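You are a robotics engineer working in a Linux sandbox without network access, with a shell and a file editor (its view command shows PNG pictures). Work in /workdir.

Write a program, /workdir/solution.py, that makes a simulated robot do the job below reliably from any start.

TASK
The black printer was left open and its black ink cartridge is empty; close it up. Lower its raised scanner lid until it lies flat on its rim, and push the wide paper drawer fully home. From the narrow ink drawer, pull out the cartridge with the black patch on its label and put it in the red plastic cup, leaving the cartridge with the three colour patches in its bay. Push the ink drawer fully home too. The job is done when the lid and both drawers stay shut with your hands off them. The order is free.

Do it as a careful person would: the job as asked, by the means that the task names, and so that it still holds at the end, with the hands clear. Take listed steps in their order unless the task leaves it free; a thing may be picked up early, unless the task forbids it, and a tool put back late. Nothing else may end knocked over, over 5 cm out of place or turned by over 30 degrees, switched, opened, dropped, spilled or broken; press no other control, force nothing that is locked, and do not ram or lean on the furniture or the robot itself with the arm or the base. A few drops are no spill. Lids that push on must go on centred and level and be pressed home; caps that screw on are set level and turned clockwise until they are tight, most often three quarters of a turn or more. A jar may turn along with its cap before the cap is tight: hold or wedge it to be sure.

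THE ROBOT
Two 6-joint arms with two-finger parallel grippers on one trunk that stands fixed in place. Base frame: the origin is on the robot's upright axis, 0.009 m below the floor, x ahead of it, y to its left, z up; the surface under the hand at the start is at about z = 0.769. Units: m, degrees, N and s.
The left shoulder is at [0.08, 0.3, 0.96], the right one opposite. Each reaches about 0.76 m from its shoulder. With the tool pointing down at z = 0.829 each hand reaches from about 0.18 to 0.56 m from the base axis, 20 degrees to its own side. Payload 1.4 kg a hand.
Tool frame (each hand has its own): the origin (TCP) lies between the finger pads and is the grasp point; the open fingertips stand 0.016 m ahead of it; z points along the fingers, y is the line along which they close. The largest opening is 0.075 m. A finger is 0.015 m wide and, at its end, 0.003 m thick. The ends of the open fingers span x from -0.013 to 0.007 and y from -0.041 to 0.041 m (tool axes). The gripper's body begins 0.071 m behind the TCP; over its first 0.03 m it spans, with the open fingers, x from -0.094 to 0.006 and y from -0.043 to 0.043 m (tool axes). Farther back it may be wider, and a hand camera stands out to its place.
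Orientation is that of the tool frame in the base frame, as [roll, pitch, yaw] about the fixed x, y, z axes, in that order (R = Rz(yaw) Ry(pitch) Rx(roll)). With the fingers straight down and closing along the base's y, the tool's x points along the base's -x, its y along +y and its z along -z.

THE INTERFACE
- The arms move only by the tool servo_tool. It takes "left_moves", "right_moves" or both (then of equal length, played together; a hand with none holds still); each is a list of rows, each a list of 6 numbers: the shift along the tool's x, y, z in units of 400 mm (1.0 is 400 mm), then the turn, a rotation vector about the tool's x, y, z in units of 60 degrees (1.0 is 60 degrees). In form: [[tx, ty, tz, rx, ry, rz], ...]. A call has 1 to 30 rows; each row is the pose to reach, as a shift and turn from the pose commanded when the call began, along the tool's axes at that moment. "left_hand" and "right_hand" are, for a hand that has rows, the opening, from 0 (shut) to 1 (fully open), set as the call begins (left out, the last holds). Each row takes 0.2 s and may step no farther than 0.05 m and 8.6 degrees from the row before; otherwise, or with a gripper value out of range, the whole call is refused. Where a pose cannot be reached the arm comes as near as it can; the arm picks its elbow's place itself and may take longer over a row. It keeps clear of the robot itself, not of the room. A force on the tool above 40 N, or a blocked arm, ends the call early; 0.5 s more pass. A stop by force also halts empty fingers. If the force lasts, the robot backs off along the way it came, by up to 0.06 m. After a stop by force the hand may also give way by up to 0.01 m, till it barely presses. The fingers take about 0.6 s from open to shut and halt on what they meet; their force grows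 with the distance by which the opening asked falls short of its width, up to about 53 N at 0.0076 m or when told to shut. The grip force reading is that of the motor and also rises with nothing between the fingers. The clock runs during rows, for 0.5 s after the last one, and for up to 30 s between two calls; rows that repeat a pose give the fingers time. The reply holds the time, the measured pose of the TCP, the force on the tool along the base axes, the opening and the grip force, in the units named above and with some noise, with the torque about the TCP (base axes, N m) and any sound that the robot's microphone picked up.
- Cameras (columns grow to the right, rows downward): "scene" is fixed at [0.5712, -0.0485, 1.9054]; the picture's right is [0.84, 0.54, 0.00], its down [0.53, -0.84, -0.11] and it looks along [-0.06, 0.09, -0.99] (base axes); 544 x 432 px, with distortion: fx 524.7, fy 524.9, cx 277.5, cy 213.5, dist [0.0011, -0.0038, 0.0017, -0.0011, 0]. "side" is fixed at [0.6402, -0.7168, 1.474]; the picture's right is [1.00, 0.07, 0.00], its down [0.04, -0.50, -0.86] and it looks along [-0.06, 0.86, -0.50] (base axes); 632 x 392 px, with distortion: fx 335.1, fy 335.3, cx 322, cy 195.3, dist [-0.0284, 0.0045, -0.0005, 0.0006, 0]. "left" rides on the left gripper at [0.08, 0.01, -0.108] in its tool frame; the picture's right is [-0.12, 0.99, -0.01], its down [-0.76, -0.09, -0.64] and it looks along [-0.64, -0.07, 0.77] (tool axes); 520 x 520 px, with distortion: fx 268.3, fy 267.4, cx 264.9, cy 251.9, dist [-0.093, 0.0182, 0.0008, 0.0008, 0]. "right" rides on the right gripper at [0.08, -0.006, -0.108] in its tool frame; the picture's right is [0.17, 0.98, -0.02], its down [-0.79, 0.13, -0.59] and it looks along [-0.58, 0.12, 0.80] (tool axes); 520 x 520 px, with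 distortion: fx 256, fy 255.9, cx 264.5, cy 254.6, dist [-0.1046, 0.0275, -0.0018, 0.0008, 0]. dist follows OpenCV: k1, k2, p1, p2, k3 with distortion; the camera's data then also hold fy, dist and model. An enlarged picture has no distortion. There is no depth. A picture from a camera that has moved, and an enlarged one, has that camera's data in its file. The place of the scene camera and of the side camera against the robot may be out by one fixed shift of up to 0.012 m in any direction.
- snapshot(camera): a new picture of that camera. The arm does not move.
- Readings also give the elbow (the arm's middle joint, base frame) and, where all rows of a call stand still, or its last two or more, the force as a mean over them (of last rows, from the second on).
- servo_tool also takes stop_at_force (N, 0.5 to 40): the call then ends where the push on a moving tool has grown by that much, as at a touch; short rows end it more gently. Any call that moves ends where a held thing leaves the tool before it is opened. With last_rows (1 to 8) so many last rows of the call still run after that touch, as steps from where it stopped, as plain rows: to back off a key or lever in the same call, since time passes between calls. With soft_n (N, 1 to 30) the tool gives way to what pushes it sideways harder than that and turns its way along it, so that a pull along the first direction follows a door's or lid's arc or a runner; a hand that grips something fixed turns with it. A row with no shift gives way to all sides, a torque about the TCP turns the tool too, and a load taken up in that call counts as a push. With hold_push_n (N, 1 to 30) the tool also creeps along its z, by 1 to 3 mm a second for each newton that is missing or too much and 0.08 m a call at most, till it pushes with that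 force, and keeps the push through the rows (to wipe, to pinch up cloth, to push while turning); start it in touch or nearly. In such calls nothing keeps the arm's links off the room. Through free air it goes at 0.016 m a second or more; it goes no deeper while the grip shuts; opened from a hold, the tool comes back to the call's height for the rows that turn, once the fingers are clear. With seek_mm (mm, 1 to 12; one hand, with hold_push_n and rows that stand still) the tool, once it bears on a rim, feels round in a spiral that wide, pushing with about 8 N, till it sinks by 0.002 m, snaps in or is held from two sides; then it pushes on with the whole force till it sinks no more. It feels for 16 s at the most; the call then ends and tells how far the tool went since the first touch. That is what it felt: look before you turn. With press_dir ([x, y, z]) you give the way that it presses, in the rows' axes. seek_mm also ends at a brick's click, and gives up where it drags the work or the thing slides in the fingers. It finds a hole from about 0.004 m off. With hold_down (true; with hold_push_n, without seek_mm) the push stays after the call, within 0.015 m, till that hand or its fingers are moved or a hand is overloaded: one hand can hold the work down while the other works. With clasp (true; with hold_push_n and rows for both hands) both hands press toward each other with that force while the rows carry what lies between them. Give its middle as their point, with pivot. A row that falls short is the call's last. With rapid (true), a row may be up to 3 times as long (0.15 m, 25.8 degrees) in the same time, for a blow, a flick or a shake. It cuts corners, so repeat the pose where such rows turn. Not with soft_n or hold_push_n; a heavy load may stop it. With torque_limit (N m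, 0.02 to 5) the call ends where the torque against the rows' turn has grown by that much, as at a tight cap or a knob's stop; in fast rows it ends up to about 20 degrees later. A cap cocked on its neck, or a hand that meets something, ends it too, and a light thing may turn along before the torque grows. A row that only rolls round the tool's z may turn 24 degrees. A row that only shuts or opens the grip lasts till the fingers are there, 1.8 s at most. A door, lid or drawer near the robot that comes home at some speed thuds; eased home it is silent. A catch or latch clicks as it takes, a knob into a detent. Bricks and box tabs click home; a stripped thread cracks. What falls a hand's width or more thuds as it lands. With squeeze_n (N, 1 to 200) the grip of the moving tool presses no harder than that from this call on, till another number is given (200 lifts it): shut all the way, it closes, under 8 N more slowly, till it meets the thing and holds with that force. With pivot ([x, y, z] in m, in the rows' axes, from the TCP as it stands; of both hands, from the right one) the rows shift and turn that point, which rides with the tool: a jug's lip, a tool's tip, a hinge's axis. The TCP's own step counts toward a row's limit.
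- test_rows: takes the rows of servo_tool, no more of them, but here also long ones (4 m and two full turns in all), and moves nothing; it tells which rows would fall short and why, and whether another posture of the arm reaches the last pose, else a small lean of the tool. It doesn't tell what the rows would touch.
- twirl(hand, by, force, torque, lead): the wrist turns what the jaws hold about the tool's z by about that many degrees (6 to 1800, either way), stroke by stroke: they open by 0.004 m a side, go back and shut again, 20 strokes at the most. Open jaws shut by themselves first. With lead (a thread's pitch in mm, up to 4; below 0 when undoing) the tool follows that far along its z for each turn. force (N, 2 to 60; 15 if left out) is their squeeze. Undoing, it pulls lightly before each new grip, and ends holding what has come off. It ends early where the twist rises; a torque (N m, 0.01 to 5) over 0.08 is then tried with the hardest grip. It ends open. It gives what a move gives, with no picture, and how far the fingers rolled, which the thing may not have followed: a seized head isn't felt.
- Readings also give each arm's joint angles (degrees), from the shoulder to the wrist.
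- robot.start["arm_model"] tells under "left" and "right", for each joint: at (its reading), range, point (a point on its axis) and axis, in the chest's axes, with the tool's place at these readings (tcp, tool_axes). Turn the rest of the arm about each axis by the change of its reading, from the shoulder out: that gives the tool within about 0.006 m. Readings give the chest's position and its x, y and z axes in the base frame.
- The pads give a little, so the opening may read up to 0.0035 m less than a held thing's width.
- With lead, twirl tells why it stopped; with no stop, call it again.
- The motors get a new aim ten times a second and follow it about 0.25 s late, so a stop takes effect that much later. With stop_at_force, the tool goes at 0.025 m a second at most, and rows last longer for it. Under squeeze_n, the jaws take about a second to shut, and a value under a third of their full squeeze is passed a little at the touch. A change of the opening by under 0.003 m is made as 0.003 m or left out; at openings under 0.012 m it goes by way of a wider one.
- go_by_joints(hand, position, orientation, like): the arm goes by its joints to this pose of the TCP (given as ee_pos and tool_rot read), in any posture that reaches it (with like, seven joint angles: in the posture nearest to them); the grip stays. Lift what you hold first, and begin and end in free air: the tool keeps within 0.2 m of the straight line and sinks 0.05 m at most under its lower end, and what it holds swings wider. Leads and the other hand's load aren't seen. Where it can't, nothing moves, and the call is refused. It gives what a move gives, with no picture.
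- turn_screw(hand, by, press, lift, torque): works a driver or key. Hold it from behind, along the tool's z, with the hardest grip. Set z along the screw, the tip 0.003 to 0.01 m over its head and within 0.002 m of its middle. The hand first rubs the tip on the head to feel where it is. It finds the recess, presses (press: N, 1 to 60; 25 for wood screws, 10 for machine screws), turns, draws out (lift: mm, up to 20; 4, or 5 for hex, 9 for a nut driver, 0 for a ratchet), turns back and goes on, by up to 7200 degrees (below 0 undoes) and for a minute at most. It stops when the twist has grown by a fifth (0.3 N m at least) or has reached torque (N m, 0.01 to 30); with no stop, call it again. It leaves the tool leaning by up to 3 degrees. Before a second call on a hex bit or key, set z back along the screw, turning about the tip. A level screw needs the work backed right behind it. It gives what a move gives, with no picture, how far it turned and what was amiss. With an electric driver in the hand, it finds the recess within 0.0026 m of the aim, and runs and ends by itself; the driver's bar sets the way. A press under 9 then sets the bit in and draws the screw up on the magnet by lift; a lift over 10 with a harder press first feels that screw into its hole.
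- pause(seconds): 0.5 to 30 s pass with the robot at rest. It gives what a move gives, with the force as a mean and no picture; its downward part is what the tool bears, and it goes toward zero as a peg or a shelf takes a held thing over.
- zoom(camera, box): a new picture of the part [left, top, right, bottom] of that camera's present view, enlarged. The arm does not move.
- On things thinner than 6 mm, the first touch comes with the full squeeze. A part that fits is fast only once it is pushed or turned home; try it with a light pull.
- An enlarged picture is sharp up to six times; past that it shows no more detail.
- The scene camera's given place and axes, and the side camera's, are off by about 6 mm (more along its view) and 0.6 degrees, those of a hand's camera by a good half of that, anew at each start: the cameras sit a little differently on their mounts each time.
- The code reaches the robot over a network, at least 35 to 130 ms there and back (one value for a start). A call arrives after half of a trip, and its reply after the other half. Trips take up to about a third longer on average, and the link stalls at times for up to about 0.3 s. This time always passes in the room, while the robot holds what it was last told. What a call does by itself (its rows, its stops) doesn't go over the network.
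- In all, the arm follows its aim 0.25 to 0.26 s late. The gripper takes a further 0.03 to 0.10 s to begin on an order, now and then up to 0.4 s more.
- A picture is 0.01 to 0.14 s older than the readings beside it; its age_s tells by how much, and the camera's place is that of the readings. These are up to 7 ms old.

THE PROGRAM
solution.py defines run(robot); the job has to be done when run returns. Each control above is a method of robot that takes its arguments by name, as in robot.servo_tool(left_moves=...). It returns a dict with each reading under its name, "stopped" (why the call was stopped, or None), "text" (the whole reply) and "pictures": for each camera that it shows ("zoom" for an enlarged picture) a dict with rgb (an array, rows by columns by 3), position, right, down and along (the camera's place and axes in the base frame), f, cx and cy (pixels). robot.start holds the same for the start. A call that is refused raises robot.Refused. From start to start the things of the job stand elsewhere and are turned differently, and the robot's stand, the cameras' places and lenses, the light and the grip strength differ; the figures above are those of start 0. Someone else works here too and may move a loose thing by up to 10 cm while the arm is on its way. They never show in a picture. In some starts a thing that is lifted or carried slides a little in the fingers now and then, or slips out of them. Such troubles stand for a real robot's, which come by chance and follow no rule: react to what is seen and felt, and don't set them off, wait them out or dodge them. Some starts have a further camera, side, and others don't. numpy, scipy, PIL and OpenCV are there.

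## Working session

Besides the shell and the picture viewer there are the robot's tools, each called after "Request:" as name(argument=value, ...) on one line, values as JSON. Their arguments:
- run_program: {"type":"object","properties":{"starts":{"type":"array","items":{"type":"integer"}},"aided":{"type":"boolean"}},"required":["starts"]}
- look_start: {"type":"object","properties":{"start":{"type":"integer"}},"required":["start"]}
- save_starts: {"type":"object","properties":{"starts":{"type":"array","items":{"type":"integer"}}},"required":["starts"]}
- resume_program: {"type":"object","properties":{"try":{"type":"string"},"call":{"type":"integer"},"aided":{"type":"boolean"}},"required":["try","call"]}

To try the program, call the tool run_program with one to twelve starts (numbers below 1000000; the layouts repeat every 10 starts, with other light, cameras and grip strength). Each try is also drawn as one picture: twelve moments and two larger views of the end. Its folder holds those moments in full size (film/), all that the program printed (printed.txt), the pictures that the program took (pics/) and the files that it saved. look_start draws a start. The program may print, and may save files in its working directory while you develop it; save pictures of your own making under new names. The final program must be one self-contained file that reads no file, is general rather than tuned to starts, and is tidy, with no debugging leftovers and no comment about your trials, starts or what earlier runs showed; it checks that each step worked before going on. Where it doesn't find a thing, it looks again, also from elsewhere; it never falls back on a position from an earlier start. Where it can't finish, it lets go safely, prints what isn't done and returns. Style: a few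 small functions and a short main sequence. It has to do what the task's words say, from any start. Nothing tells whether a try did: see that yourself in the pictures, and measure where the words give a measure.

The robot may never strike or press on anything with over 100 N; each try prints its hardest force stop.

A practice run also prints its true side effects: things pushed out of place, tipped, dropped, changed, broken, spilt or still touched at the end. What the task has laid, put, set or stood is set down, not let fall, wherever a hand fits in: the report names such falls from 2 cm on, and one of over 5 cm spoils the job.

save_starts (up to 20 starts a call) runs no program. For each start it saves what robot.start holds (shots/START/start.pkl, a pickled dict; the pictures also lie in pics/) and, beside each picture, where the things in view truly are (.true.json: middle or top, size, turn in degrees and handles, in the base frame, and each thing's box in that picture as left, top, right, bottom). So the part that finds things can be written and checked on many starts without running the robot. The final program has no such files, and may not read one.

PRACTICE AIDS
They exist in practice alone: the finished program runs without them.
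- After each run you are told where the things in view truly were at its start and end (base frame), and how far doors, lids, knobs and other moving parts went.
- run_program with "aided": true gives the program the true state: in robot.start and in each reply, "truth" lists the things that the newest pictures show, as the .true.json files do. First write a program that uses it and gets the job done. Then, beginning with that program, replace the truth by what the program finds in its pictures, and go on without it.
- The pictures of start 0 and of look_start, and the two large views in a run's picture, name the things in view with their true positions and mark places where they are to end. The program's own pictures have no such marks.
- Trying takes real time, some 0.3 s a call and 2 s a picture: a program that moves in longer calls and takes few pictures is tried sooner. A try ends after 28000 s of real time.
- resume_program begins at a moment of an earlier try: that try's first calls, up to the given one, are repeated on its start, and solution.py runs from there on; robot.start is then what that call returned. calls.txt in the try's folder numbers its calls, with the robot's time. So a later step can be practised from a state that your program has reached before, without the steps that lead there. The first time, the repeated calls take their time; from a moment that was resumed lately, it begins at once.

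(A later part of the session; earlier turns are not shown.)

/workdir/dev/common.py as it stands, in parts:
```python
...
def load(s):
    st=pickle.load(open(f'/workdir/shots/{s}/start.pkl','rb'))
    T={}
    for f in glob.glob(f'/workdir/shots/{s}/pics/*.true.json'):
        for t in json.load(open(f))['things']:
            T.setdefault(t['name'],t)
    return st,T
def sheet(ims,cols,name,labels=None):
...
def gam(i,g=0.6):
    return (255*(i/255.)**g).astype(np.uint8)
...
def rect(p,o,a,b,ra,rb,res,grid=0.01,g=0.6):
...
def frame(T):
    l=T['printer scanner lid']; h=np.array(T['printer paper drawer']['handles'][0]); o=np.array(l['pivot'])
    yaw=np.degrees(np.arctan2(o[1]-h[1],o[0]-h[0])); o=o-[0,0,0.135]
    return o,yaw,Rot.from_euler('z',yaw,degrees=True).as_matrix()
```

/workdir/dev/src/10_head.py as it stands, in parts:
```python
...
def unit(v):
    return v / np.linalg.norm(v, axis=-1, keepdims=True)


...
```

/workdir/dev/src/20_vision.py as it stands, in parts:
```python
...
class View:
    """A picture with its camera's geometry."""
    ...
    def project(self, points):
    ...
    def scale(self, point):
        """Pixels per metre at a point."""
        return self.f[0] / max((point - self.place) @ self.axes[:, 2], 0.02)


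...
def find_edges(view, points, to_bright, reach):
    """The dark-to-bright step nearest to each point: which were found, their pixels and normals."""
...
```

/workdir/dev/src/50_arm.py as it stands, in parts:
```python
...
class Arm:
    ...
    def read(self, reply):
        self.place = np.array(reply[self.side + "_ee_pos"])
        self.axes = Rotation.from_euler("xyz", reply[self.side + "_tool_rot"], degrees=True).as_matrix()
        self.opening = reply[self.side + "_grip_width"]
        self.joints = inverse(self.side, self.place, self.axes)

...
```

```bash
cd /workdir/dev; cat src/10_head.py src/20_vision.py
```

```text
"""Close up the printer: black cartridge into the cup, both drawers home, lid down.

The printer is found in a fixed camera and then measured again by the camera of
each hand that works on it, which also gives the error of that arm's readings.
Lengths are in m, angles in degrees, forces in N.
"""
import itertools

import cv2
import numpy as np
from scipy.ndimage import map_coordinates
from scipy.optimize import least_squares
from scipy.spatial.transform import Rotation

UP = np.array([0.0, 0.0, 1.0])
ROUGH_DESK_Z = 0.765

# The printer's shape. Its frame lies on the desk under the middle of its front:
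# u runs into the printer, v to the left of one who faces it, z up.
BAYS_V = (-0.1416, -0.1722)
INK_V = -0.157
CARTRIDGE_U = 0.053  # with the ink drawer shut
CARTRIDGE_TOP = 0.066
CARTRIDGE = np.array([0.052, 0.022, 0.046])
LABEL = (0.046, 0.0203)
PATCH = (0.0101, 0.0158)
PATCH_U = 0.0144
PAPER_U, PAPER_WIDTH, PAPER_Z = 0.0082, 0.216, 0.0185  # with the paper drawer shut
DISPLAY_CORNERS = [(-0.0326, -0.116, 0.1008), (-0.0055, -0.116, 0.113),
                   (-0.0055, -0.054, 0.113), (-0.0326, -0.054, 0.1008)]
HINGE = np.array([0.322, 0.0, 0.135])
LID_LENGTH, LID_HALF_WIDTH, LID_TOP = 0.322, 0.192, 0.005


class Trouble(Exception):
    """A step cannot be done."""


def unit(v):
    return v / np.linalg.norm(v, axis=-1, keepdims=True)


def turn(vector):
    """Rotation matrix of a rotation vector in degrees."""
    return Rotation.from_rotvec(vector, degrees=True).as_matrix()


def turn_vector(matrix):
    return Rotation.from_matrix(matrix).as_rotvec(degrees=True)


def heading(v):
    return np.degrees(np.arctan2(v[1], v[0]))


def grid(*axes):
    """All combinations of the given values, one to a row."""
    return np.array(list(itertools.product(*axes)), float)


# ---------------------------------------------------------------- pictures

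class View:
    """A picture with its camera's geometry."""

    def __init__(self, picture):
        self.rgb = cv2.GaussianBlur(np.asarray(picture["rgb"], np.float32), (0, 0), 0.6)
        self.white = self.rgb.min(axis=2)
        self.place = np.array(picture["position"], float)
        axes = np.array([picture["right"], picture["down"], picture["along"]]).T
        self.axes = Rotation.from_matrix(axes).as_matrix()
        self.f = np.array([picture["f"], picture.get("fy", picture["f"])])
        self.centre = np.array([picture["cx"], picture["cy"]])
        self.dist = np.array(picture.get("dist", np.zeros(5)), float)
        self.size = np.array(self.white.shape[::-1])

    def project(self, points):
        q = (points - self.place) @ self.axes
        x, y = (np.clip(q[..., i] / np.maximum(q[..., 2], 1e-3), -1.7, 1.7) for i in (0, 1))
        k1, k2, p1, p2 = self.dist[:4]
        r = x * x + y * y
        gain = 1 + k1 * r + k2 * r * r
        return np.stack([x * gain + 2 * p1 * x * y + p2 * (r + 2 * x * x),
                         y * gain + 2 * p2 * x * y + p1 * (r + 2 * y * y)], -1) * self.f + self.centre

    def rays(self, pixels):
        lens = np.array([[self.f[0], 0, self.centre[0]], [0, self.f[1], self.centre[1]], [0, 0, 1]])
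        xy = cv2.undistortPoints(np.array(pixels, float).reshape(-1, 1, 2), lens, self.dist)[:, 0]
        return unit(np.c_[xy, np.ones(len(xy))] @ self.axes.T)

    def on_level(self, pixels, z):
        rays = self.rays(pixels)
        return self.place + rays * (z - self.place[2]) / rays[:, 2:]

    def scale(self, point):
        """Pixels per metre at a point."""
        return self.f[0] / max((point - self.place) @ self.axes[:, 2], 0.02)


def sample(image, pixels):
    return map_coordinates(image, [pixels[..., 1], pixels[..., 0]], order=1, cval=np.nan)


def snapshot(robot, camera):
    return View(robot.snapshot(camera=camera)["pictures"][camera])


def zoom(robot, camera, view, points, margin=6):
    """An enlarged picture of the part of a camera's present view that holds the points."""
    pixels = view.project(points)
    low = np.clip(pixels.min(axis=0) - margin, 0, view.size - 40)
    high = np.clip(pixels.max(axis=0) + margin, low + 40, view.size)
    return View(robot.zoom(camera=camera, box=[int(n) for n in (*low, *high)])["pictures"]["zoom"])


# ---------------------------------------------------------------- finding the printer

def label_pairs():
    """(bright, dark) pairs of points on and beside the labels, from the point between them."""
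    pairs = []
    for v, s in grid((-0.0153, 0.0153), (-1, 1)):
        pairs += [[(u, v + s * 0.007, 0), (u, v + s * 0.015, 0)] for u in (-0.016, -0.004, 0.004, 0.016)]
        pairs += [[(0, v + s * 0.005, 0), (s * 0.032, v, 0)], [(s * 0.019, v, 0), (s * 0.031, v, 0)]]
    return np.array(pairs)


def paper_pairs(u):
    """The same for the paper, with its front edge u behind the point between the labels."""
    pairs = [[(0.006, v, 0), (-0.006, v, 0)] for v in np.linspace(-0.1, 0.1, 11)]
    pairs += [[(d, s * 0.101, 0), (d, s * 0.114, 0)] for d, s in grid((0.006, 0.012, 0.018), (-1, 1))]
    return np.array(pairs) + (u, -INK_V, PAPER_Z - CARTRIDGE_TOP)


def bright_spots(view, scale):
    """Pixels of bright things no wider than a label."""
    size, step = int(0.035 * scale) | 1, max(1, int(0.003 * scale))
    around = cv2.morphologyEx(view.white, cv2.MORPH_OPEN, np.ones((size, size)))
    mask = view.white + 25 > 1.5 * (around + 25)
    mask[0, 0] = True
    return np.argwhere(mask[::step, ::step])[:, ::-1] * float(step)


def match_front(view, guesses):
    """Of (places between the labels, printer axes), the one that best explains the picture."""
    level = np.log(view.white + 25)

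    def contrast(places, axes, pairs):
        points = places[:, None] + pairs.reshape(-1, 3) @ np.swapaxes(axes, -1, -2)
        values = sample(level, view.project(points))
        return np.nan_to_num(np.tanh(values[:, ::2] - values[:, 1::2])).mean(axis=1)

    kept = []
    for places, axes in guesses:
        score = contrast(places, axes, label_pairs())
        best = np.argsort(-score)[:25]
        kept.append((score[best], places[best], np.broadcast_to(axes, (len(places), 3, 3))[best]))
    score, places, axes = (np.concatenate(column) for column in zip(*kept))
    gaps = np.arange(-0.085, 0.02, 0.004)
    paper = np.array([contrast(places, axes, paper_pairs(u)) for u in gaps])
    best = np.argmax(score + paper.max(axis=0))
    if score[best] < 0.45 or paper[:, best].max() < 0.4:
        raise Trouble("the printer's drawers are not seen")
    return places[best], axes[best], gaps[paper[:, best].argmax()]


def rectangle(u, v, z, size):
    return [(u + a * size[0] / 2, v + b * size[1] / 2, z) for a, b in ((-1, -1), (1, -1), (1, 1), (-1, 1))]


def edge_points(corners, sides=(0, 1, 2, 3), spacing=0.003):
    """Points along sides of a counter-clockwise quadrangle, each with the way inward."""
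    corners = np.array(corners)
    normal = unit(np.cross(corners[1] - corners[0], corners[3] - corners[0]))
    rows = []
    for i in sides:
        a, along = corners[i], corners[(i + 1) % 4] - corners[i]
        count = max(3, int(np.linalg.norm(along) / spacing))
        rows += [np.r_[a + along * (k + 1) / (count + 1), unit(np.cross(normal, along))] for k in range(count)]
    return np.array(rows)


def find_edges(view, points, to_bright, reach):
    """The dark-to-bright step nearest to each point: which were found, their pixels and normals."""
    pixels = view.project(points[0])
    along = unit(view.project(points[1]) - pixels + 1e-9)
    normals = along[:, ::-1] * (1, -1)
    normals *= np.sign(np.sum(normals * (view.project(points[0] + 1e-3 * to_bright) - pixels), 1))[:, None]
    steps = np.arange(-np.ceil(reach) - 1, np.ceil(reach) + 1.1, 0.25)
    profile = sample(view.white, pixels[:, None] + steps[:, None] * normals[:, None])
    rise = np.nan_to_num(profile[:, 8:] - profile[:, :-8])
    steps = steps[4:-4]
    peak = np.argmax(rise * (1 - 0.4 * (steps / steps[-1]) ** 2), axis=1)
    height = rise[np.arange(len(rise)), peak]
    weight = np.maximum(rise - 0.6 * height[:, None], 0) * (abs(steps - steps[peak, None]) < 2) + 1e-9
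    offset = weight @ steps / weight.sum(axis=1)
    found = (height > 6) & (peak > 0) & (peak < len(steps) - 1)
    return found, pixels + offset[:, None] * normals, normals


class Printer:
    """Where the printer stands and how far its parts are open."""

    def __init__(self, origin, axes, ink, paper):
        self.origin, self.axes, self.ink, self.paper = origin, axes, ink, paper
        self.lid = 0.0
        self.black_bay = 0
        self.patch_ends = None

    def point(self, local):
        return self.origin + np.asarray(local, float) @ self.axes.T

    def local(self, points):
        return (points - self.origin) @ self.axes

    def label(self, v=None):
        """The middle of the black cartridge's label, or the point level with it at v."""
        return np.array([CARTRIDGE_U - self.ink, BAYS_V[self.black_bay] if v is None else v, CARTRIDGE_TOP])

    def edges(self):
        """Sharp edges with the drawers shut: point, way to the bright side, part.

        The parts are 0: body, 1: black cartridge, 2: colour cartridge, 3: paper.
        """
        paper = rectangle(PAPER_U + 0.012, 0, PAPER_Z, (0.024, PAPER_WIDTH))
        groups = [(edge_points(DISPLAY_CORNERS, spacing=0.005), -1, 0), (edge_points(paper, (0, 2, 3), 0.004), 1, 3)]
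        for bay, v in enumerate(BAYS_V):
            part = 1 if bay == self.black_bay else 2
            if part == 1 or not self.patch_ends:
                groups.append((edge_points(rectangle(CARTRIDGE_U, v, CARTRIDGE_TOP, LABEL)), 1, part))
            if self.patch_ends:
                patch = rectangle(CARTRIDGE_U + self.patch_ends[bay] * PATCH_U, v, CARTRIDGE_TOP, PATCH)
                groups.append((edge_points(patch, spacing=0.002), -1, part))
        rows = np.vstack([np.c_[e[:, :3], sign * e[:, 3:], np.full(len(e), part)] for e, sign, part in groups])
        return rows[:, :3], rows[:, 3:6], rows[:, 6].astype(int)


def fit_edges(view, printer, origin, axes, slack, reaches):
    """Refine the printer's pose in a picture: origin, axes, both drawers' openings, share of edges met.

    slack tells how far the first guess may be off in height, level, ink drawer and paper drawer.
    """
    points, to_bright, part = printer.edges()
    along = np.cross(to_bright, UP)
    along[part == 0, 2] = along[part == 0, 0] * 0.45
    pivot = printer.label()
    height, level, ink, paper = slack
    spread = np.array([0.05, 0.05, height, level, level, 10, ink, paper, 0.0007, 0.0005, 0.001])

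    def pose(x):
        new_axes = turn(x[3:6]) @ axes
        return origin + axes @ pivot + x[:3] - new_axes @ pivot, new_axes

    def place(x, local):
        shifts = np.array([[0, 0, 0], [-printer.ink - x[6], 0, 0],
                           [-printer.ink - x[6] + x[8], x[9], 0], [-printer.paper - x[7], x[10], 0]])
        new_origin, new_axes = pose(x)
        return new_origin + (local + shifts[part]) @ new_axes.T

    x = np.zeros(len(spread))
    scale = view.scale(origin + axes @ pivot)
    for reach in reaches:
        reach = max(2.0, reach * scale)
        found, pixels, normals = find_edges(view, (place(x, points), place(x, points + 1e-3 * along)),
                                            to_bright @ axes.T, reach)

        def misses(x):
            return np.sum((view.project(place(x, points)) - pixels) * normals, axis=1)

        for _ in range(3):
            weight = found / np.hypot(1, misses(x) / (0.3 * reach)) ** 2
            x = spread * least_squares(lambda y: np.r_[misses(y * spread) * weight, y], x / spread).x
    met = found & (abs(misses(x)) < max(1.0, 0.0005 * scale))
    return (*pose(x), printer.ink + x[6], printer.paper + x[7], [met[part == k].mean() for k in range(4)])


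def read_labels(view, printer):
    """Which bay holds the black cartridge, and at which end each label has its patches."""
    ends, colourful = [], []
    for v in BAYS_V:
        spots = printer.label(v) + grid((-PATCH_U, PATCH_U), (-0.0054, 0, 0.0054), (0,))
        pixels = view.project(printer.point(spots[:, None] + grid((-0.003, 0, 0.003), (-0.001, 0, 0.001), (0,))))
        colours = np.stack([sample(view.rgb[..., c], pixels).mean(axis=1) for c in range(3)], -1).reshape(2, 3, 3)
        end = int(np.argmin(colours.min(axis=2).mean(axis=1)))
        hues = colours[end] - colours[end].mean(axis=1, keepdims=True)
        ends.append(2 * end - 1)
        colourful.append(hues.std(axis=0).mean())
    if not max(colourful) > 2 * min(colourful) + 3:
        raise Trouble("the cartridges' labels cannot be told apart")
    return int(np.argmin(colourful)), ends
```

```bash
cd /workdir/dev; cat src/40_kin.py src/50_arm.py; cat t5.py; tail -60 ../solution.py
```

```text
# ---------------------------------------------------------------- the arms' geometry

SHOULDERS = {"left": np.array([0.06, 0.3, 0.96]), "right": np.array([0.06, -0.3, 0.96])}
SHOULDER_OUT, UPPER_ARM, FOREARM, WRIST = 0.02, 0.264, 0.2523, 0.074
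FOREARM_BEND = np.radians(13.77)
WRIST_TO_TCP = np.array([0.0441, 0.0, 0.1666])
JOINT_LOW = np.array([-140, -88, 20, -88, -88, -118])
JOINT_HIGH = np.array([140, 118, 172, 88, 88, 118])
JOINT_STIFFNESS = np.array([80, 80, 80, 12, 10, 10])  # N m / rad
JOINT_DRAG = np.array([0.2, 0.7, 0.5, 0.45, 0.3, 0.3])  # by which a moving joint trails its aim
TIP = np.array([0.0, 0.0, 0.016])
FULL_OPENING = 0.075
TRUNK = ((-0.06, -0.422, 0.835), (0.178, 0.422, 0.893))


def tool_axes(yaw, tilt, roll=0):
    """Fingers down, then leaning by tilt so that they point toward yaw, and rolled about themselves."""
    angles = np.stack(np.broadcast_arrays(yaw, 180 - np.asarray(tilt), roll), -1)
    return Rotation.from_euler("ZYZ", angles.reshape(-1, 3), degrees=True).as_matrix().reshape(*angles.shape, 3)


def skeleton(side, joints):
    """Shoulder, elbow, both wrist joints and the tool's axes for joint angles of shape (..., 6)."""
    q = np.moveaxis(np.radians(joints), -1, 0)[..., None]
    out = np.cos(q[0]) * (1, 0, 0) + np.sin(q[0]) * (0, 1, 0)

    def lean(angle):
        return out * np.sin(angle) + UP * np.cos(angle)

    pitch = q[1] + q[2] + q[3]
    links = [SHOULDERS[side] + SHOULDER_OUT * out, UPPER_ARM * lean(q[1]),
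             FOREARM * lean(q[1] + q[2] - FOREARM_BEND), WRIST * lean(pitch)]
    z = lean(pitch) * np.cos(q[4]) + np.cross(UP, out) * np.sin(q[4])
    x = lean(pitch + np.pi / 2)
    x = x * np.cos(q[5]) + np.cross(z, x) * np.sin(q[5])
    return (*np.cumsum(links, axis=0), np.stack([x, np.cross(z, x), z], -1))


def forward(side, joints):
    *_, wrist, axes = skeleton(side, joints)
    return wrist + axes @ WRIST_TO_TCP, axes


def inverse(side, place, axes):
    """Joint angles for tool poses; NaN where they are too far."""
    wrist = place - axes @ WRIST_TO_TCP - SHOULDERS[side]
    out = unit(wrist * (1, 1, 0))
    x, y, z = np.moveaxis(axes, -1, 0)
    dip = np.arctan2(-z[..., 2], np.sum(z * out, -1))
    back = out * np.sin(dip)[..., None] + UP * np.cos(dip)[..., None]
    r = np.sum(wrist * out, -1) - SHOULDER_OUT - WRIST * np.cos(dip)
    h = wrist[..., 2] + WRIST * np.sin(dip)
    span = np.hypot(r, h)
    with np.errstate(invalid="ignore"):
        lift = np.arctan2(r, h) - np.arccos((UPPER_ARM ** 2 + span ** 2 - FOREARM ** 2) / (2 * UPPER_ARM * span))
        bend = np.arccos((span ** 2 - UPPER_ARM ** 2 - FOREARM ** 2) / (2 * UPPER_ARM * FOREARM)) + FOREARM_BEND
    return np.degrees(np.stack([np.arctan2(out[..., 1], out[..., 0]), lift, bend, dip + np.pi / 2 - lift - bend,
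                                np.arcsin(np.clip(np.cross(out, z)[..., 2], -1, 1)),
                                np.arctan2(np.sum(y * back, -1), -np.sum(x * back, -1))], -1))


def levers(side, joints, point):
    """How a point of the tool moves with each joint, in m / rad: shape (6, 3)."""
    place, axes = forward(side, joints + np.vstack([np.zeros(6), np.degrees(1e-4) * np.eye(6)]))
    moved = place + axes @ point
    return (moved[1:] - moved[0]) / 1e-4


def joint_room(joints):
    """Degrees left to the nearest joint's end; negative for a pose out of reach."""
    return np.nan_to_num(np.minimum(joints - JOINT_LOW, JOINT_HIGH - joints), nan=-99).min(axis=-1)


def hand_balls(opening):
    """Balls (x, y, z, radius) in the tool frame that cover the hand but for its fingertips."""
    balls = [(0.088, y, -0.116, 0.02) for y in (-0.01, 0.01)] + [(x, 0, -0.122, 0.012) for x in (0.01, 0.035, 0.06)]
    balls += [(-0.044, 0, z, 0.032) for z in (-0.11, -0.14, -0.167)]
    balls += [(x, y, -0.088, 0.012) for x, y in grid((-0.083, -0.044, -0.005), (-0.034, 0, 0.034))]
    for z, back in ((-0.014, -0.03), (-0.029, -0.043), (-0.044, -0.06), (-0.056, -0.08), (-0.066, -0.096)):
        outside = opening / 2 + min(0.003 + 0.3 * (TIP[2] - z), 0.024)
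        balls += [(x, y, z, 0) for x, y in grid((back, back / 2, 0.007), (-outside, outside))]
    return np.array(balls)


def box_distance(points, box):
    beyond = np.maximum(np.array(box[0]) - points, points - np.array(box[1]))
    return np.linalg.norm(np.maximum(beyond, 0), axis=-1) + np.minimum(beyond.max(axis=-1), 0)


def post_distance(points, top, radius):
    beyond = np.stack([np.linalg.norm((points - top)[..., :2], axis=-1) - radius, points[..., 2] - top[2]], -1)
    return np.linalg.norm(np.maximum(beyond, 0), axis=-1) + np.minimum(beyond.max(axis=-1), 0)


def clearance(printer, cup, side, joints, opening):
    """How far the hand and forearm stay from the desk, printer, cup and trunk in each posture."""
    _, elbow, knuckle, wrist, axes = skeleton(side, joints)
    balls = hand_balls(opening)
    hand = wrist[..., None, :] + (balls[:, :3] + WRIST_TO_TCP) @ np.swapaxes(axes, -1, -2)
    back = unit(np.cross(wrist - knuckle, np.cross(UP, wrist - SHOULDERS[side])))
    arm = [elbow + t * (knuckle - elbow) for t in (0.4, 0.6, 0.8, 1)] + [wrist + 0.055 * back]
    points = np.concatenate([hand, np.stack(arm, -2)], -2)
    radii = np.r_[balls[:, 3], np.full(len(arm), 0.038)]
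    local = printer.local(points)
    boxes = [((0, -0.197, 0), (0.35, 0.197, 0.13)),
             ((-0.042, -0.124, 0.087), (0, 0.124, 0.1)),
             ((-0.03, -0.124, 0.087), (0, 0.124, 0.115)),
             ((-0.002 - printer.ink, -0.189, 0), (0, -0.125, 0.068)),
             ((-0.026 - printer.paper, -0.12, 0), (0, 0.12, 0.026))]
    lid = ((-LID_LENGTH, -LID_HALF_WIDTH, -0.008), (0, LID_HALF_WIDTH, LID_TOP))
    distances = [box_distance(local, box) for box in boxes]
    distances += [box_distance((local - HINGE) @ turn([0, printer.lid, 0]), lid), local[..., 2],
                  box_distance(points, TRUNK) - 0.005, post_distance(points, SHOULDERS[side] + 0.05 * UP, 0.07)]
    if cup is not None:
        distances.append(post_distance(points, cup.rim, cup.radius + 0.005))
    return (np.min(distances, axis=0) - radii).min(axis=-1)


# ---------------------------------------------------------------- moving

class Arm:
    """One arm, steered in joint angles through servo_tool."""

    def __init__(self, robot, side):
        self.robot, self.side = robot, side
        self.read(robot.start)
        self.aim = self.joints
        self.clicked = False

    def read(self, reply):
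        self.place = np.array(reply[self.side + "_ee_pos"])
        self.axes = Rotation.from_euler("xyz", reply[self.side + "_tool_rot"], degrees=True).as_matrix()
        self.opening = reply[self.side + "_grip_width"]
        self.joints = inverse(self.side, self.place, self.axes)

    def play(self, waypoints, speed=0.2, rest=0, opening=None, **options):
        """Go through joint waypoints at a speed in m/s, then stand still for some rows."""
        path, last = [], self.aim
        for goal in waypoints:
            place, axes = forward(self.side, np.linspace(last, goal, 21))
            shift = np.linalg.norm(np.diff(place, axis=0), axis=1).max()
            angle = np.linalg.norm(turn_vector(axes[1:] @ np.swapaxes(axes[:-1], 1, 2)), axis=1).max()
            path += list(np.linspace(last, goal, int(20 * max(shift / 0.2, angle / 36) / speed) + 2)[1:])
            last = goal
        path += [last] * rest
        if opening is not None:
            options[self.side + "_hand"] = opening / FULL_OPENING
        for first in range(0, len(path), 30):
            part = np.array(path[first:first + 30])
            (from_place, from_axes), (place, axes) = forward(self.side, self.aim), forward(self.side, part)
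            rows = np.c_[(place - from_place) @ from_axes / 0.4, turn_vector(from_axes.T @ axes) / 60]
            reply = self.robot.servo_tool(**{self.side + "_moves": rows.tolist()}, **options)
            self.read(reply)
            self.clicked |= "click" in reply["text"]
            if reply["stopped"] or "out of reach" in reply["text"]:
                self.aim = self.joints
                return False
            self.aim = part[-1]
        return True


def plan(cost, low, high):
    """The parameters between low and high with the least cost, by a narrowing random search."""
    low, high = np.array(low, float), np.array(high, float)
    random = np.random.default_rng(0)
    tries = random.uniform(low, high, (120 * len(low), len(low)))
    for spread in (0.15, 0.1, 0.06, 0.03, 0):
        costs = cost(tries)
        best = tries[np.argsort(costs)[:12]]
        noise = random.normal(0, spread, (5 * len(low), *best.shape)) * (high - low)
        tries = np.vstack([best, *np.clip(best + noise, low, high)])
    return best[0], costs.min()

from common import *
exec(''.join(open(f).read() for f in ['src/10_head.py','src/20_vision.py','src/40_kin.py']))
import types,time
def world(s):
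    st,T=load(s); o,yaw,Q=frame(T); pr=Printer(o+Q@[-0.322,0,0],Q,T['printer ink drawer']['now'],0.08); pr.lid=T['printer scanner lid']['now']
    return pr,types.SimpleNamespace(rim=np.array(T['plastic cup']['centre'])+[0,0,0.034],radius=0.038),yaw
def ev(pr,cup,side,tips,axes,op):
    q=inverse(side,pr.point(tips)-axes@TIP,axes); room=joint_room(q)
    return room,np.nan_to_num(clearance(pr,cup,side,q,op),nan=-1),q
if __name__=='__main__':
  for s in range(10):
    pr,cup,yaw=world(s); print('---',s)
    for side in('left','right'):
        out=[]
        for t in (25,30,35,40,45):
            r,c,q=ev(pr,cup,side,pr.label()+[-0.012,0,-0.009],tool_axes(yaw,t),0.031); out.append('%d:%d/%d'%(t,r,c*1000))
        if r>-90: print(' grasp',side,*out)
    for side in('left','right'):
        G=grid((-0.095,0,0.095),range(-45,46,15),range(20,76,10),range(-90,91,30),(0,15,30)); v,y,t,ro,dt=G.T; rr=[];cc=[]
        for op,u,k in((0.08,-0.115,1),(0.08,-0.091,1),(0.04,-0.051,0.5),(0,-0.011,0)):
            pr.paper=op; r,c,q=ev(pr,cup,side,np.c_[v*0+u-0.015*(v==0),v,v*0+0.016],tool_axes(yaw+y,t-dt*k,ro),0); rr.append(r);cc.append(c)
        r=np.min(rr,0);c=np.min(cc,0); sc=np.minimum(np.minimum(r/15,c/0.015),1)+0.5*np.cos(np.radians(y))*np.sin(np.radians(t))-dt*0.004
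        for b in np.argsort(-sc)[:2]:
            if r[b]>0: print(' paper',side,G[b],round(r[b]),round(c[b]*1000),q[b].round())
            self.clicked |= "click" in reply["text"]
            if reply["stopped"] or "out of reach" in reply["text"]:
                self.aim = self.joints
                return False
            self.aim = part[-1]
        return True


def plan(cost, low, high):
    """The parameters between low and high with the least cost, by a narrowing random search."""
    low, high = np.array(low, float), np.array(high, float)
    random = np.random.default_rng(0)
    tries = random.uniform(low, high, (120 * len(low), len(low)))
    for spread in (0.15, 0.1, 0.06, 0.03, 0):
        costs = cost(tries)
        best = tries[np.argsort(costs)[:12]]
        noise = random.normal(0, spread, (5 * len(low), *best.shape)) * (high - low)
        tries = np.vstack([best, *np.clip(best + noise, low, high)])
    return best[0], costs.min()


import pickle as _pk, contextlib as _cl
np.set_printoptions(precision=4,suppress=True,linewidth=170)
LOG=[]
def truth_printer(truth):
    T={t['name']:t for t in truth}; l=T['printer scanner lid']; h=np.array(T['printer paper drawer']['handles'][0]); o=np.array(l['pivot'])
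    Q=turn(UP*heading(o-h)); pr=Printer(o-Q@HINGE,Q,T['printer ink drawer']['now'],T['printer paper drawer']['now']); pr.lid=l['now']
    return T,pr
import types
def run(robot):
    T,pr=truth_printer(robot.start['truth']); yaw=heading(pr.axes[:,0])
    cup=types.SimpleNamespace(rim=np.array(T['plastic cup']['centre'])+[0,0,0.034],radius=0.038)
    rng=np.random.default_rng(1); out={'hand':[],'fing':[],'T':T}
    arms={s:Arm(robot,s) for s in('left','right')}
    READY=np.array([0,-10,115,40,0,0.])
    for s,a in arms.items():
        a.play([inverse(s,a.place+[-0.02,0,0.08],tool_axes(0,5)),READY],opening=0.031)
    for cam in('scene','side'):
        p=robot.snapshot(camera=cam)['pictures'][cam]; out[cam]=p
    for s,a in arms.items():
        N=30000; tips=rng.uniform([-0.2,-0.25,0.06],[-0.04,0.1,0.2],(N,3)); ang=rng.uniform([-30,20,-95],[30,60,95],(N,3))
        ax=tool_axes(yaw+ang[:,0],ang[:,1],ang[:,2]); P=pr.point(tips); q=inverse(s,P,ax); ok=joint_room(q)>12
        v=View(robot.start['pictures'][s]); a0=Arm(robot,s)
        for f in pr.point([pr.label()+[0.02,0,0],pr.label(-0.18),[-0.07,-0.1,0.018],[-0.07,0.05,0.018]]):
            loc=np.einsum('nji,nj->ni',ax,f-P); uv=v.project(a0.place+loc@a0.axes.T); ok&=(uv[:,0]>30)&(uv[:,0]<490)&(uv[:,1]>30)&(uv[:,1]<200+0.5*abs(uv[:,0]-260))
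        q=q[ok]
        if len(q): q=q[clearance(pr,cup,s,q,0.031)>0.025]
        if len(q)<3: continue
        a.play([[yaw,0,100,10,0,0.]],rest=2)
        for op in(0.031,0.05):
            a.play([],rest=2,opening=op)
            p=robot.snapshot(camera=s)['pictures'][s]; c=View(p).project(a.place+a.axes@[0,0,0]).astype(int)
            z=robot.zoom(camera=s,box=[int(n) for n in(*(c-85),*(c+85))])['pictures']['zoom']; out['fing'].append((s,a.place,a.axes,a.opening,p,z))
        a.play([READY],opening=0.031); n=0
        for g in q:
            if clearance(pr,cup,s,np.linspace(a.aim,g,25),0.031).min()<0.022: continue
            a.play([g],rest=3); p=robot.snapshot(camera=s)['pictures'][s]; out['hand'].append((s,a.place,a.axes,a.joints,a.aim,p)); n+=1
            if n>=10 and clearance(pr,cup,s,np.linspace(a.aim,READY,25),0.031).min()>0.02: break
        a.play([READY])
    _pk.dump(out,open('log.pkl','wb'))
```

```bash
cd /workdir/dev; cat > t9.py <<'E'
from common import *
ims=[]
for s in (21,33,25):
    L=pickle.load(open(f'../runs/006_start{s}/log.pkl','rb'))
    for side,p,R,op,a,z in L['fing']:
        print(s,side,op); ims.append(gam(z['rgb']))
sheet(ims[:6],3,'a.png')
E
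python3 t9.py
```

```text
21 left 0.0314
21 left 0.0504
21 right 0.0314
21 right 0.0504
33 left 0.0312
33 left 0.0503
33 right 0.0312
33 right 0.0503
25 left 0.0314
25 left 0.0503
25 right 0.0306
25 right 0.0496
```

View /workdir/tmp/a.png

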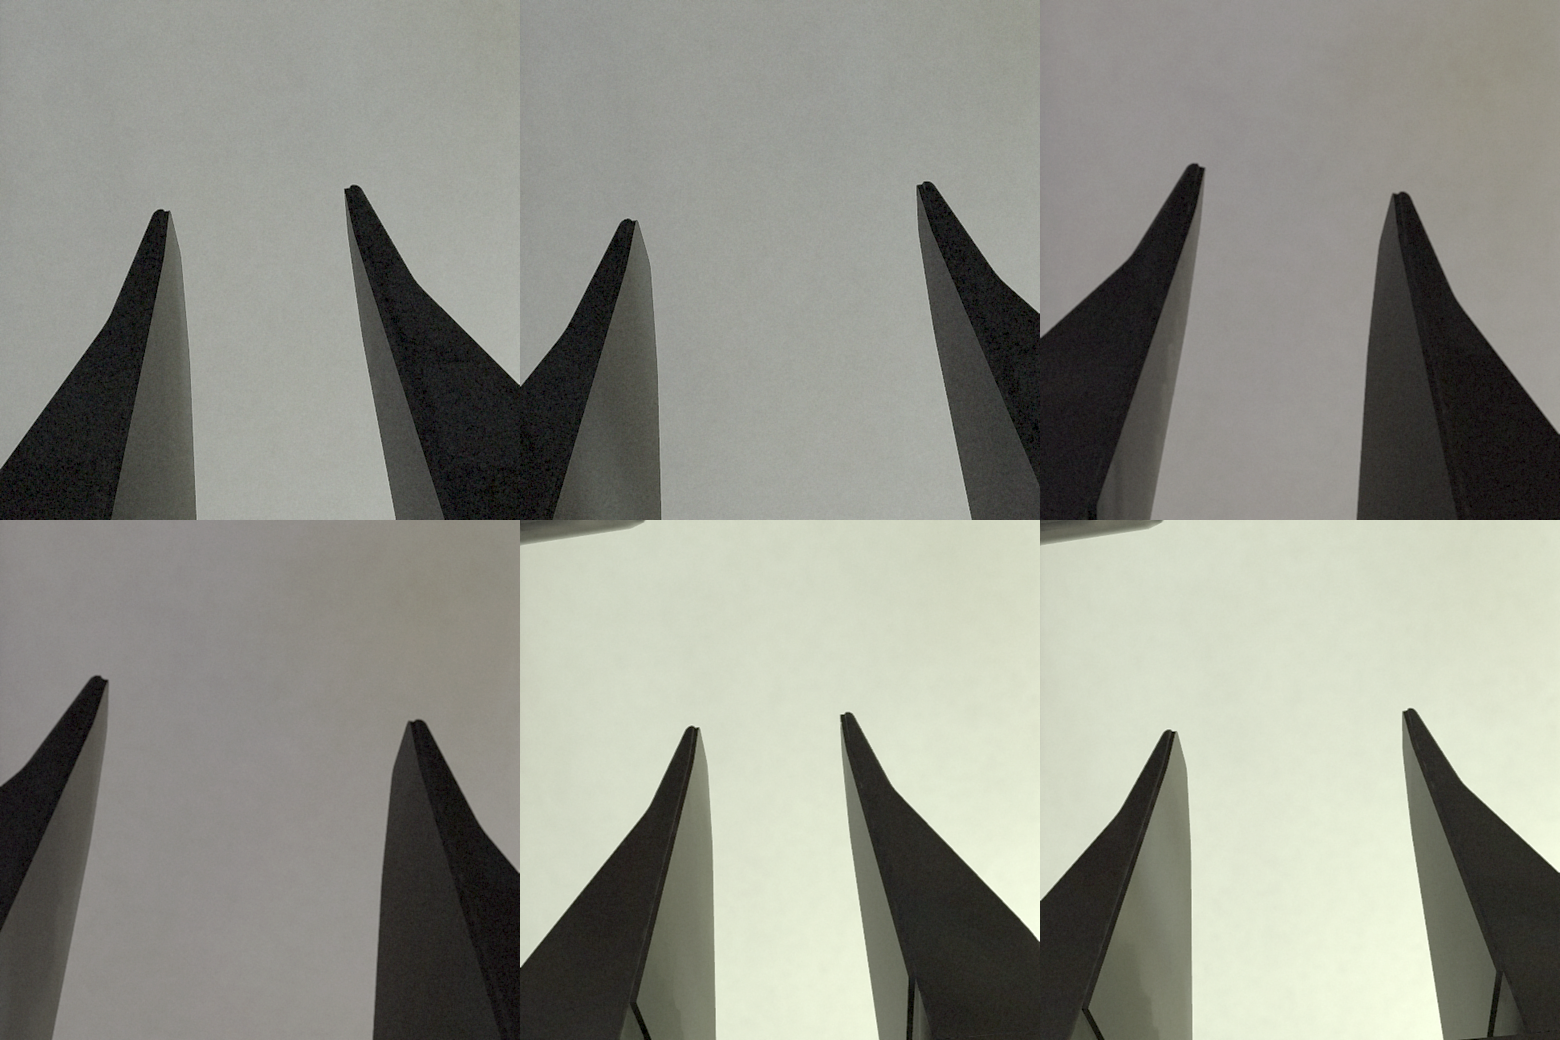

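View /workdir/start0/pics/000_side.png

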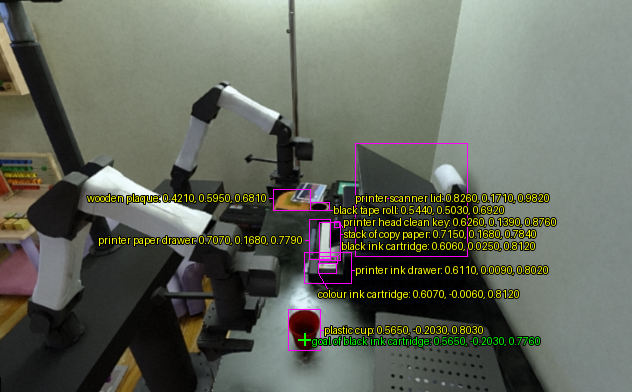

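```bash
cd /workdir/dev; cat > t9.py <<'E'
from common import *
ims=[]
for s in (21,33,25):
    L=pickle.load(open(f'../runs/006_start{s}/log.pkl','rb'))
    for side,p,R,op,a,z in L['fing']:
        if op>0.04: continue
        ims.append(rect(z,p+R@[0.006,0,0],R[:,1],-R[:,2],(-0.04,0.04),(-0.025,0.05),0.00016,grid=0.005))
sheet(ims[:6],3,'a.png')
E
python3 t9.py
```

```text
(no output)
```

View /workdir/tmp/a.png

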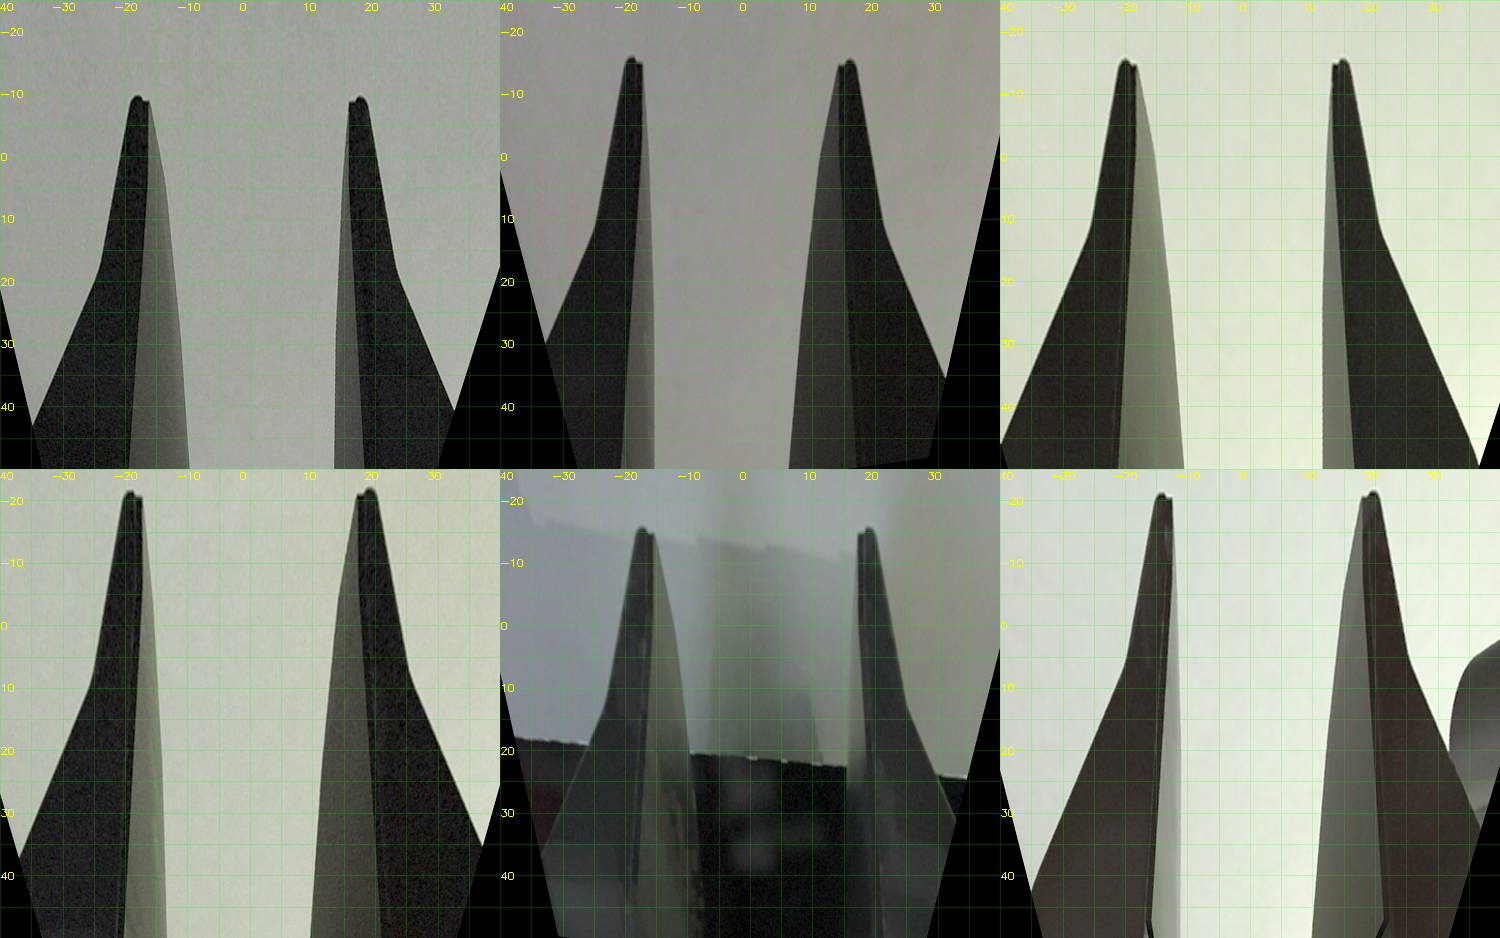

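```bash
cd /workdir/dev; cat > t9.py <<'E'
from common import *
exec(''.join(open(f).read() for f in ['src/10_head.py','src/20_vision.py','src/40_kin.py']))
def model(op,m):
    corners=np.array([(0.0065,0.0005,0.016),(0.0065,0.003,0.016),(0.0065,m[0],0.013),(0.0065,m[1],m[2]),(0.0065,m[3],-0.036)])+[0,op/2,0]
    P=[];A=[];N=[]
    for s in(1,-1):
        c=corners*(1,s,1)
        for i,n in((0,3),(2,12),(3,10)):
            d=unit(c[i+1]-c[i])
            for p in np.linspace(c[i],c[i+1],n+2)[1:-1]: P.append(p);A.append(d);N.append(s*np.cross([1,0,0],d))
    return map(np.array,(P,A,N))
def cal(v,p,R,op,m):
    P,A,N=model(op,m); x=np.zeros(3); sc=v.scale(p)
    for reach in(0.008,0.004,0.002,0.0012):
        W=p+(P+x)@R.T
        f,px,n=find_edges(v,(W,W+1e-3*A@R.T),N@R.T,reach*sc)
        mis=lambda x:np.sum((v.project(p+(P+x)@R.T)-px)*n,1)*f
        x=least_squares(lambda y:np.r_[mis(y*0.005),y*0.5],x/0.005,loss='cauchy',f_scale=0.3*reach*sc).x*0.005
    return x,f,px,n,mis(x)
D=[]
for s in (21,33,25):
    L=pickle.load(open(f'../runs/006_start{s}/log.pkl','rb')); D+=L['fing']
m=np.array([0.0037,0.0078,-0.012,0.0178])
for it in range(3):
    E=[]
    for side,p,R,op,a,z in D:
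        v=View(z); x,f,px,n,r=cal(v,p,R,op,m); E.append((v,p,R,op,f,px,n,x))
        x2,f2,_,_,r2=cal(View(a),p,R,op,m)
        if it==2: print(side,op,(x*1000).round(2),(x2*1000).round(2),f.mean().round(2),r.std().round(2),r2.std().round(2))
    def res(y):
        y=y/1000; out=[y[4:]/0.005]
        for k,(v,p,R,op,f,px,n,x) in enumerate(E):
            P,_,_=model(op,y[:4]); out.append(np.sum((v.project(p+(P+y[4+k//2*3:7+k//2*3])@R.T)-px)*n,1)*f)
        return np.concatenate(out)
    y=least_squares(res,1000*np.r_[m,np.ravel([e[-1] for e in E[::2]])],loss='cauchy').x; m=y[:4]/1000; print(y[:4],y[4:].reshape(-1,3).mean(0))
E
python3 t9.py
```

```text
[  3.5384   7.9017 -11.4701  18.1739] [ 0.2051 -0.1388 -0.8038]
[  3.5601   7.9347 -11.5665  18.1885] [ 0.1327 -0.1386 -0.6684]
left 0.0314 [ 0.1  -0.38 -7.33] [-0.09 -0.57 -7.03] 0.98 0.62 0.17
left 0.0504 [ 0.54 -0.26 -8.14] [ 0.48 -0.48 -8.01] 0.76 0.63 0.21
right 0.0314 [-1.8  -1.64  1.61] [-2.2  -1.78  2.2 ] 0.96 0.72 0.22
right 0.0504 [-1.53 -1.75  0.9 ] [-1.89 -1.99  1.6 ] 0.72 0.76 0.34
left 0.0312 [-1.48 -2.55  0.99] [-1.87 -2.75  1.62] 1.0 0.45 0.16
left 0.0503 [-1.52 -2.57  1.14] [-1.65 -2.74  1.25] 0.98 0.43 0.14
right 0.0312 [ 5.26 -0.26 -4.32] [ 4.96 -0.4  -3.82] 1.0 0.75 0.26
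right 0.0503 [ 5.37 -0.18 -4.46] [ 5.22 -0.28 -4.15] 0.8 0.66 0.27
left 0.0314 [ 0.9   1.04 -2.99] [ 0.73  0.87 -2.52] 0.86 0.84 0.15
left 0.0503 [ 1.14  0.68 -3.52] [ 1.1   0.56 -3.37] 0.68 0.54 0.21
right 0.0306 [-2.29  3.    8.2 ] [-2.55  2.87  8.61] 1.0 0.43 0.16
right 0.0496 [-2.18  3.13  7.62] [-2.29  3.02  7.94] 0.92 0.5 0.25
[  3.5658   7.9419 -11.5744  18.1932] [ 0.1184 -0.1383 -0.6517]
```

```bash
cd /workdir/dev; cat > t10.py <<'E'
from common import *
ims=[]
for c in('scene','side'):
  for s in (21,33,25):
    L=pickle.load(open(f'../runs/006_start{s}/log.pkl','rb')); ims.append(gam(L[c]['rgb']))
sheet(ims,3,'a.png')
for s in range(10):
    st,T=load(s); o,yaw,Q=frame(T); o=o+Q@[-0.322,0,0]
    print(s,o.round(3),round(yaw),[(k[:14],((np.array(t.get('centre',t.get('top')))-o)@Q).round(2).tolist()) for k,t in T.items() if 'printer' not in k and 'cartr' not in k and 'copy' not in k])
print(T['plastic cup'],T['black ink cartridge'])
E
python3 t10.py
```

```text
0 [0.647 0.167 0.769] 1 [('plastic cup', [-0.09, -0.37, 0.03]), ('power adapter', [-0.24, 0.26, -0.06]), ('black tape rol', [-0.1, 0.34, -0.08]), ('wooden plaque', [-0.22, 0.43, -0.09])]
1 [0.556 0.188 0.765] 1 [('plastic cup', [-0.17, -0.45, 0.03]), ('power adapter', [-0.21, 0.26, -0.08]), ('statement enve', [0.08, -0.55, 0.0]), ('black tape rol', [-0.1, 0.34, -0.08])]
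2 [0.579 0.188 0.765] -6 [('plastic cup', [-0.21, -0.43, 0.03]), ('power adapter', [-0.25, 0.24, -0.06]), ('perforated mon', [0.14, -0.48, 0.06]), ('statement enve', [0.17, -0.51, 0.0])]
3 [0.526 0.097 0.766] 1 [('plastic cup', [-0.21, -0.22, 0.03]), ('power adapter', [-0.22, 0.27, -0.06]), ('black tape rol', [-0.1, 0.34, -0.08]), ('statement enve', [0.07, -0.53, 0.0])]
4 [0.634 0.113 0.753] -5 [('plastic cup', [-0.14, -0.28, 0.03]), ('power adapter', [-0.2, 0.27, -0.08]), ('black tape rol', [-0.1, 0.34, -0.08]), ('perforated mon', [0.13, -0.5, 0.06]), ('statement enve', [0.1, -0.51, 0.0])]
5 [0.275 0.548 0.768] 50 [('plastic cup', [-0.18, -0.28, 0.04]), ('desk pencil dr', [-0.08, -0.57, -0.07])]
6 [0.665 0.121 0.76 ] -7 [('plastic cup', [-0.06, -0.36, 0.04]), ('power adapter', [-0.22, 0.26, -0.08]), ('black tape rol', [-0.1, 0.34, -0.08]), ('wooden plaque', [-0.22, 0.43, -0.09]), ('perforated mon', [0.14, -0.58, 0.05])]
7 [0.581 0.191 0.767] 3 [('plastic cup', [-0.09, -0.35, 0.03]), ('power adapter', [-0.23, 0.26, -0.08]), ('black tape rol', [-0.1, 0.34, -0.08])]
8 [0.263 0.591 0.763] 50 [('plastic cup', [-0.19, -0.33, 0.03]), ('desk pencil dr', [-0.08, -0.57, -0.07]), ('perforated mon', [0.13, -0.57, 0.05])]
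9 [0.698 0.089 0.759] -47 [('plastic cup', [-0.08, -0.4, 0.04]), ('perforated mon', [0.15, -0.49, 0.05]), ('statement enve', [0.16, -0.56, 0.0]), ('power adapter', [-0.24, 0.25, -0.06])]
{'name': 'plastic cup', 'centre': [0.346, -0.123, 0.795], 'size': [0.076, 0.074, 0.071], 'yaw': -28.0, 'tilt': 0, 'foot_top_z': [0.759, 0.83], 'box': [367, 242, 399, 276]} {'name': 'black ink cartridge', 'centre': [0.562, 0.027, 0.802], 'size': [0.022, 0.052, 0.046], 'yaw': 43.0, 'tilt': 0, 'foot_top_z': [0.779, 0.825], 'box': [276, 295, 299, 319]}
```

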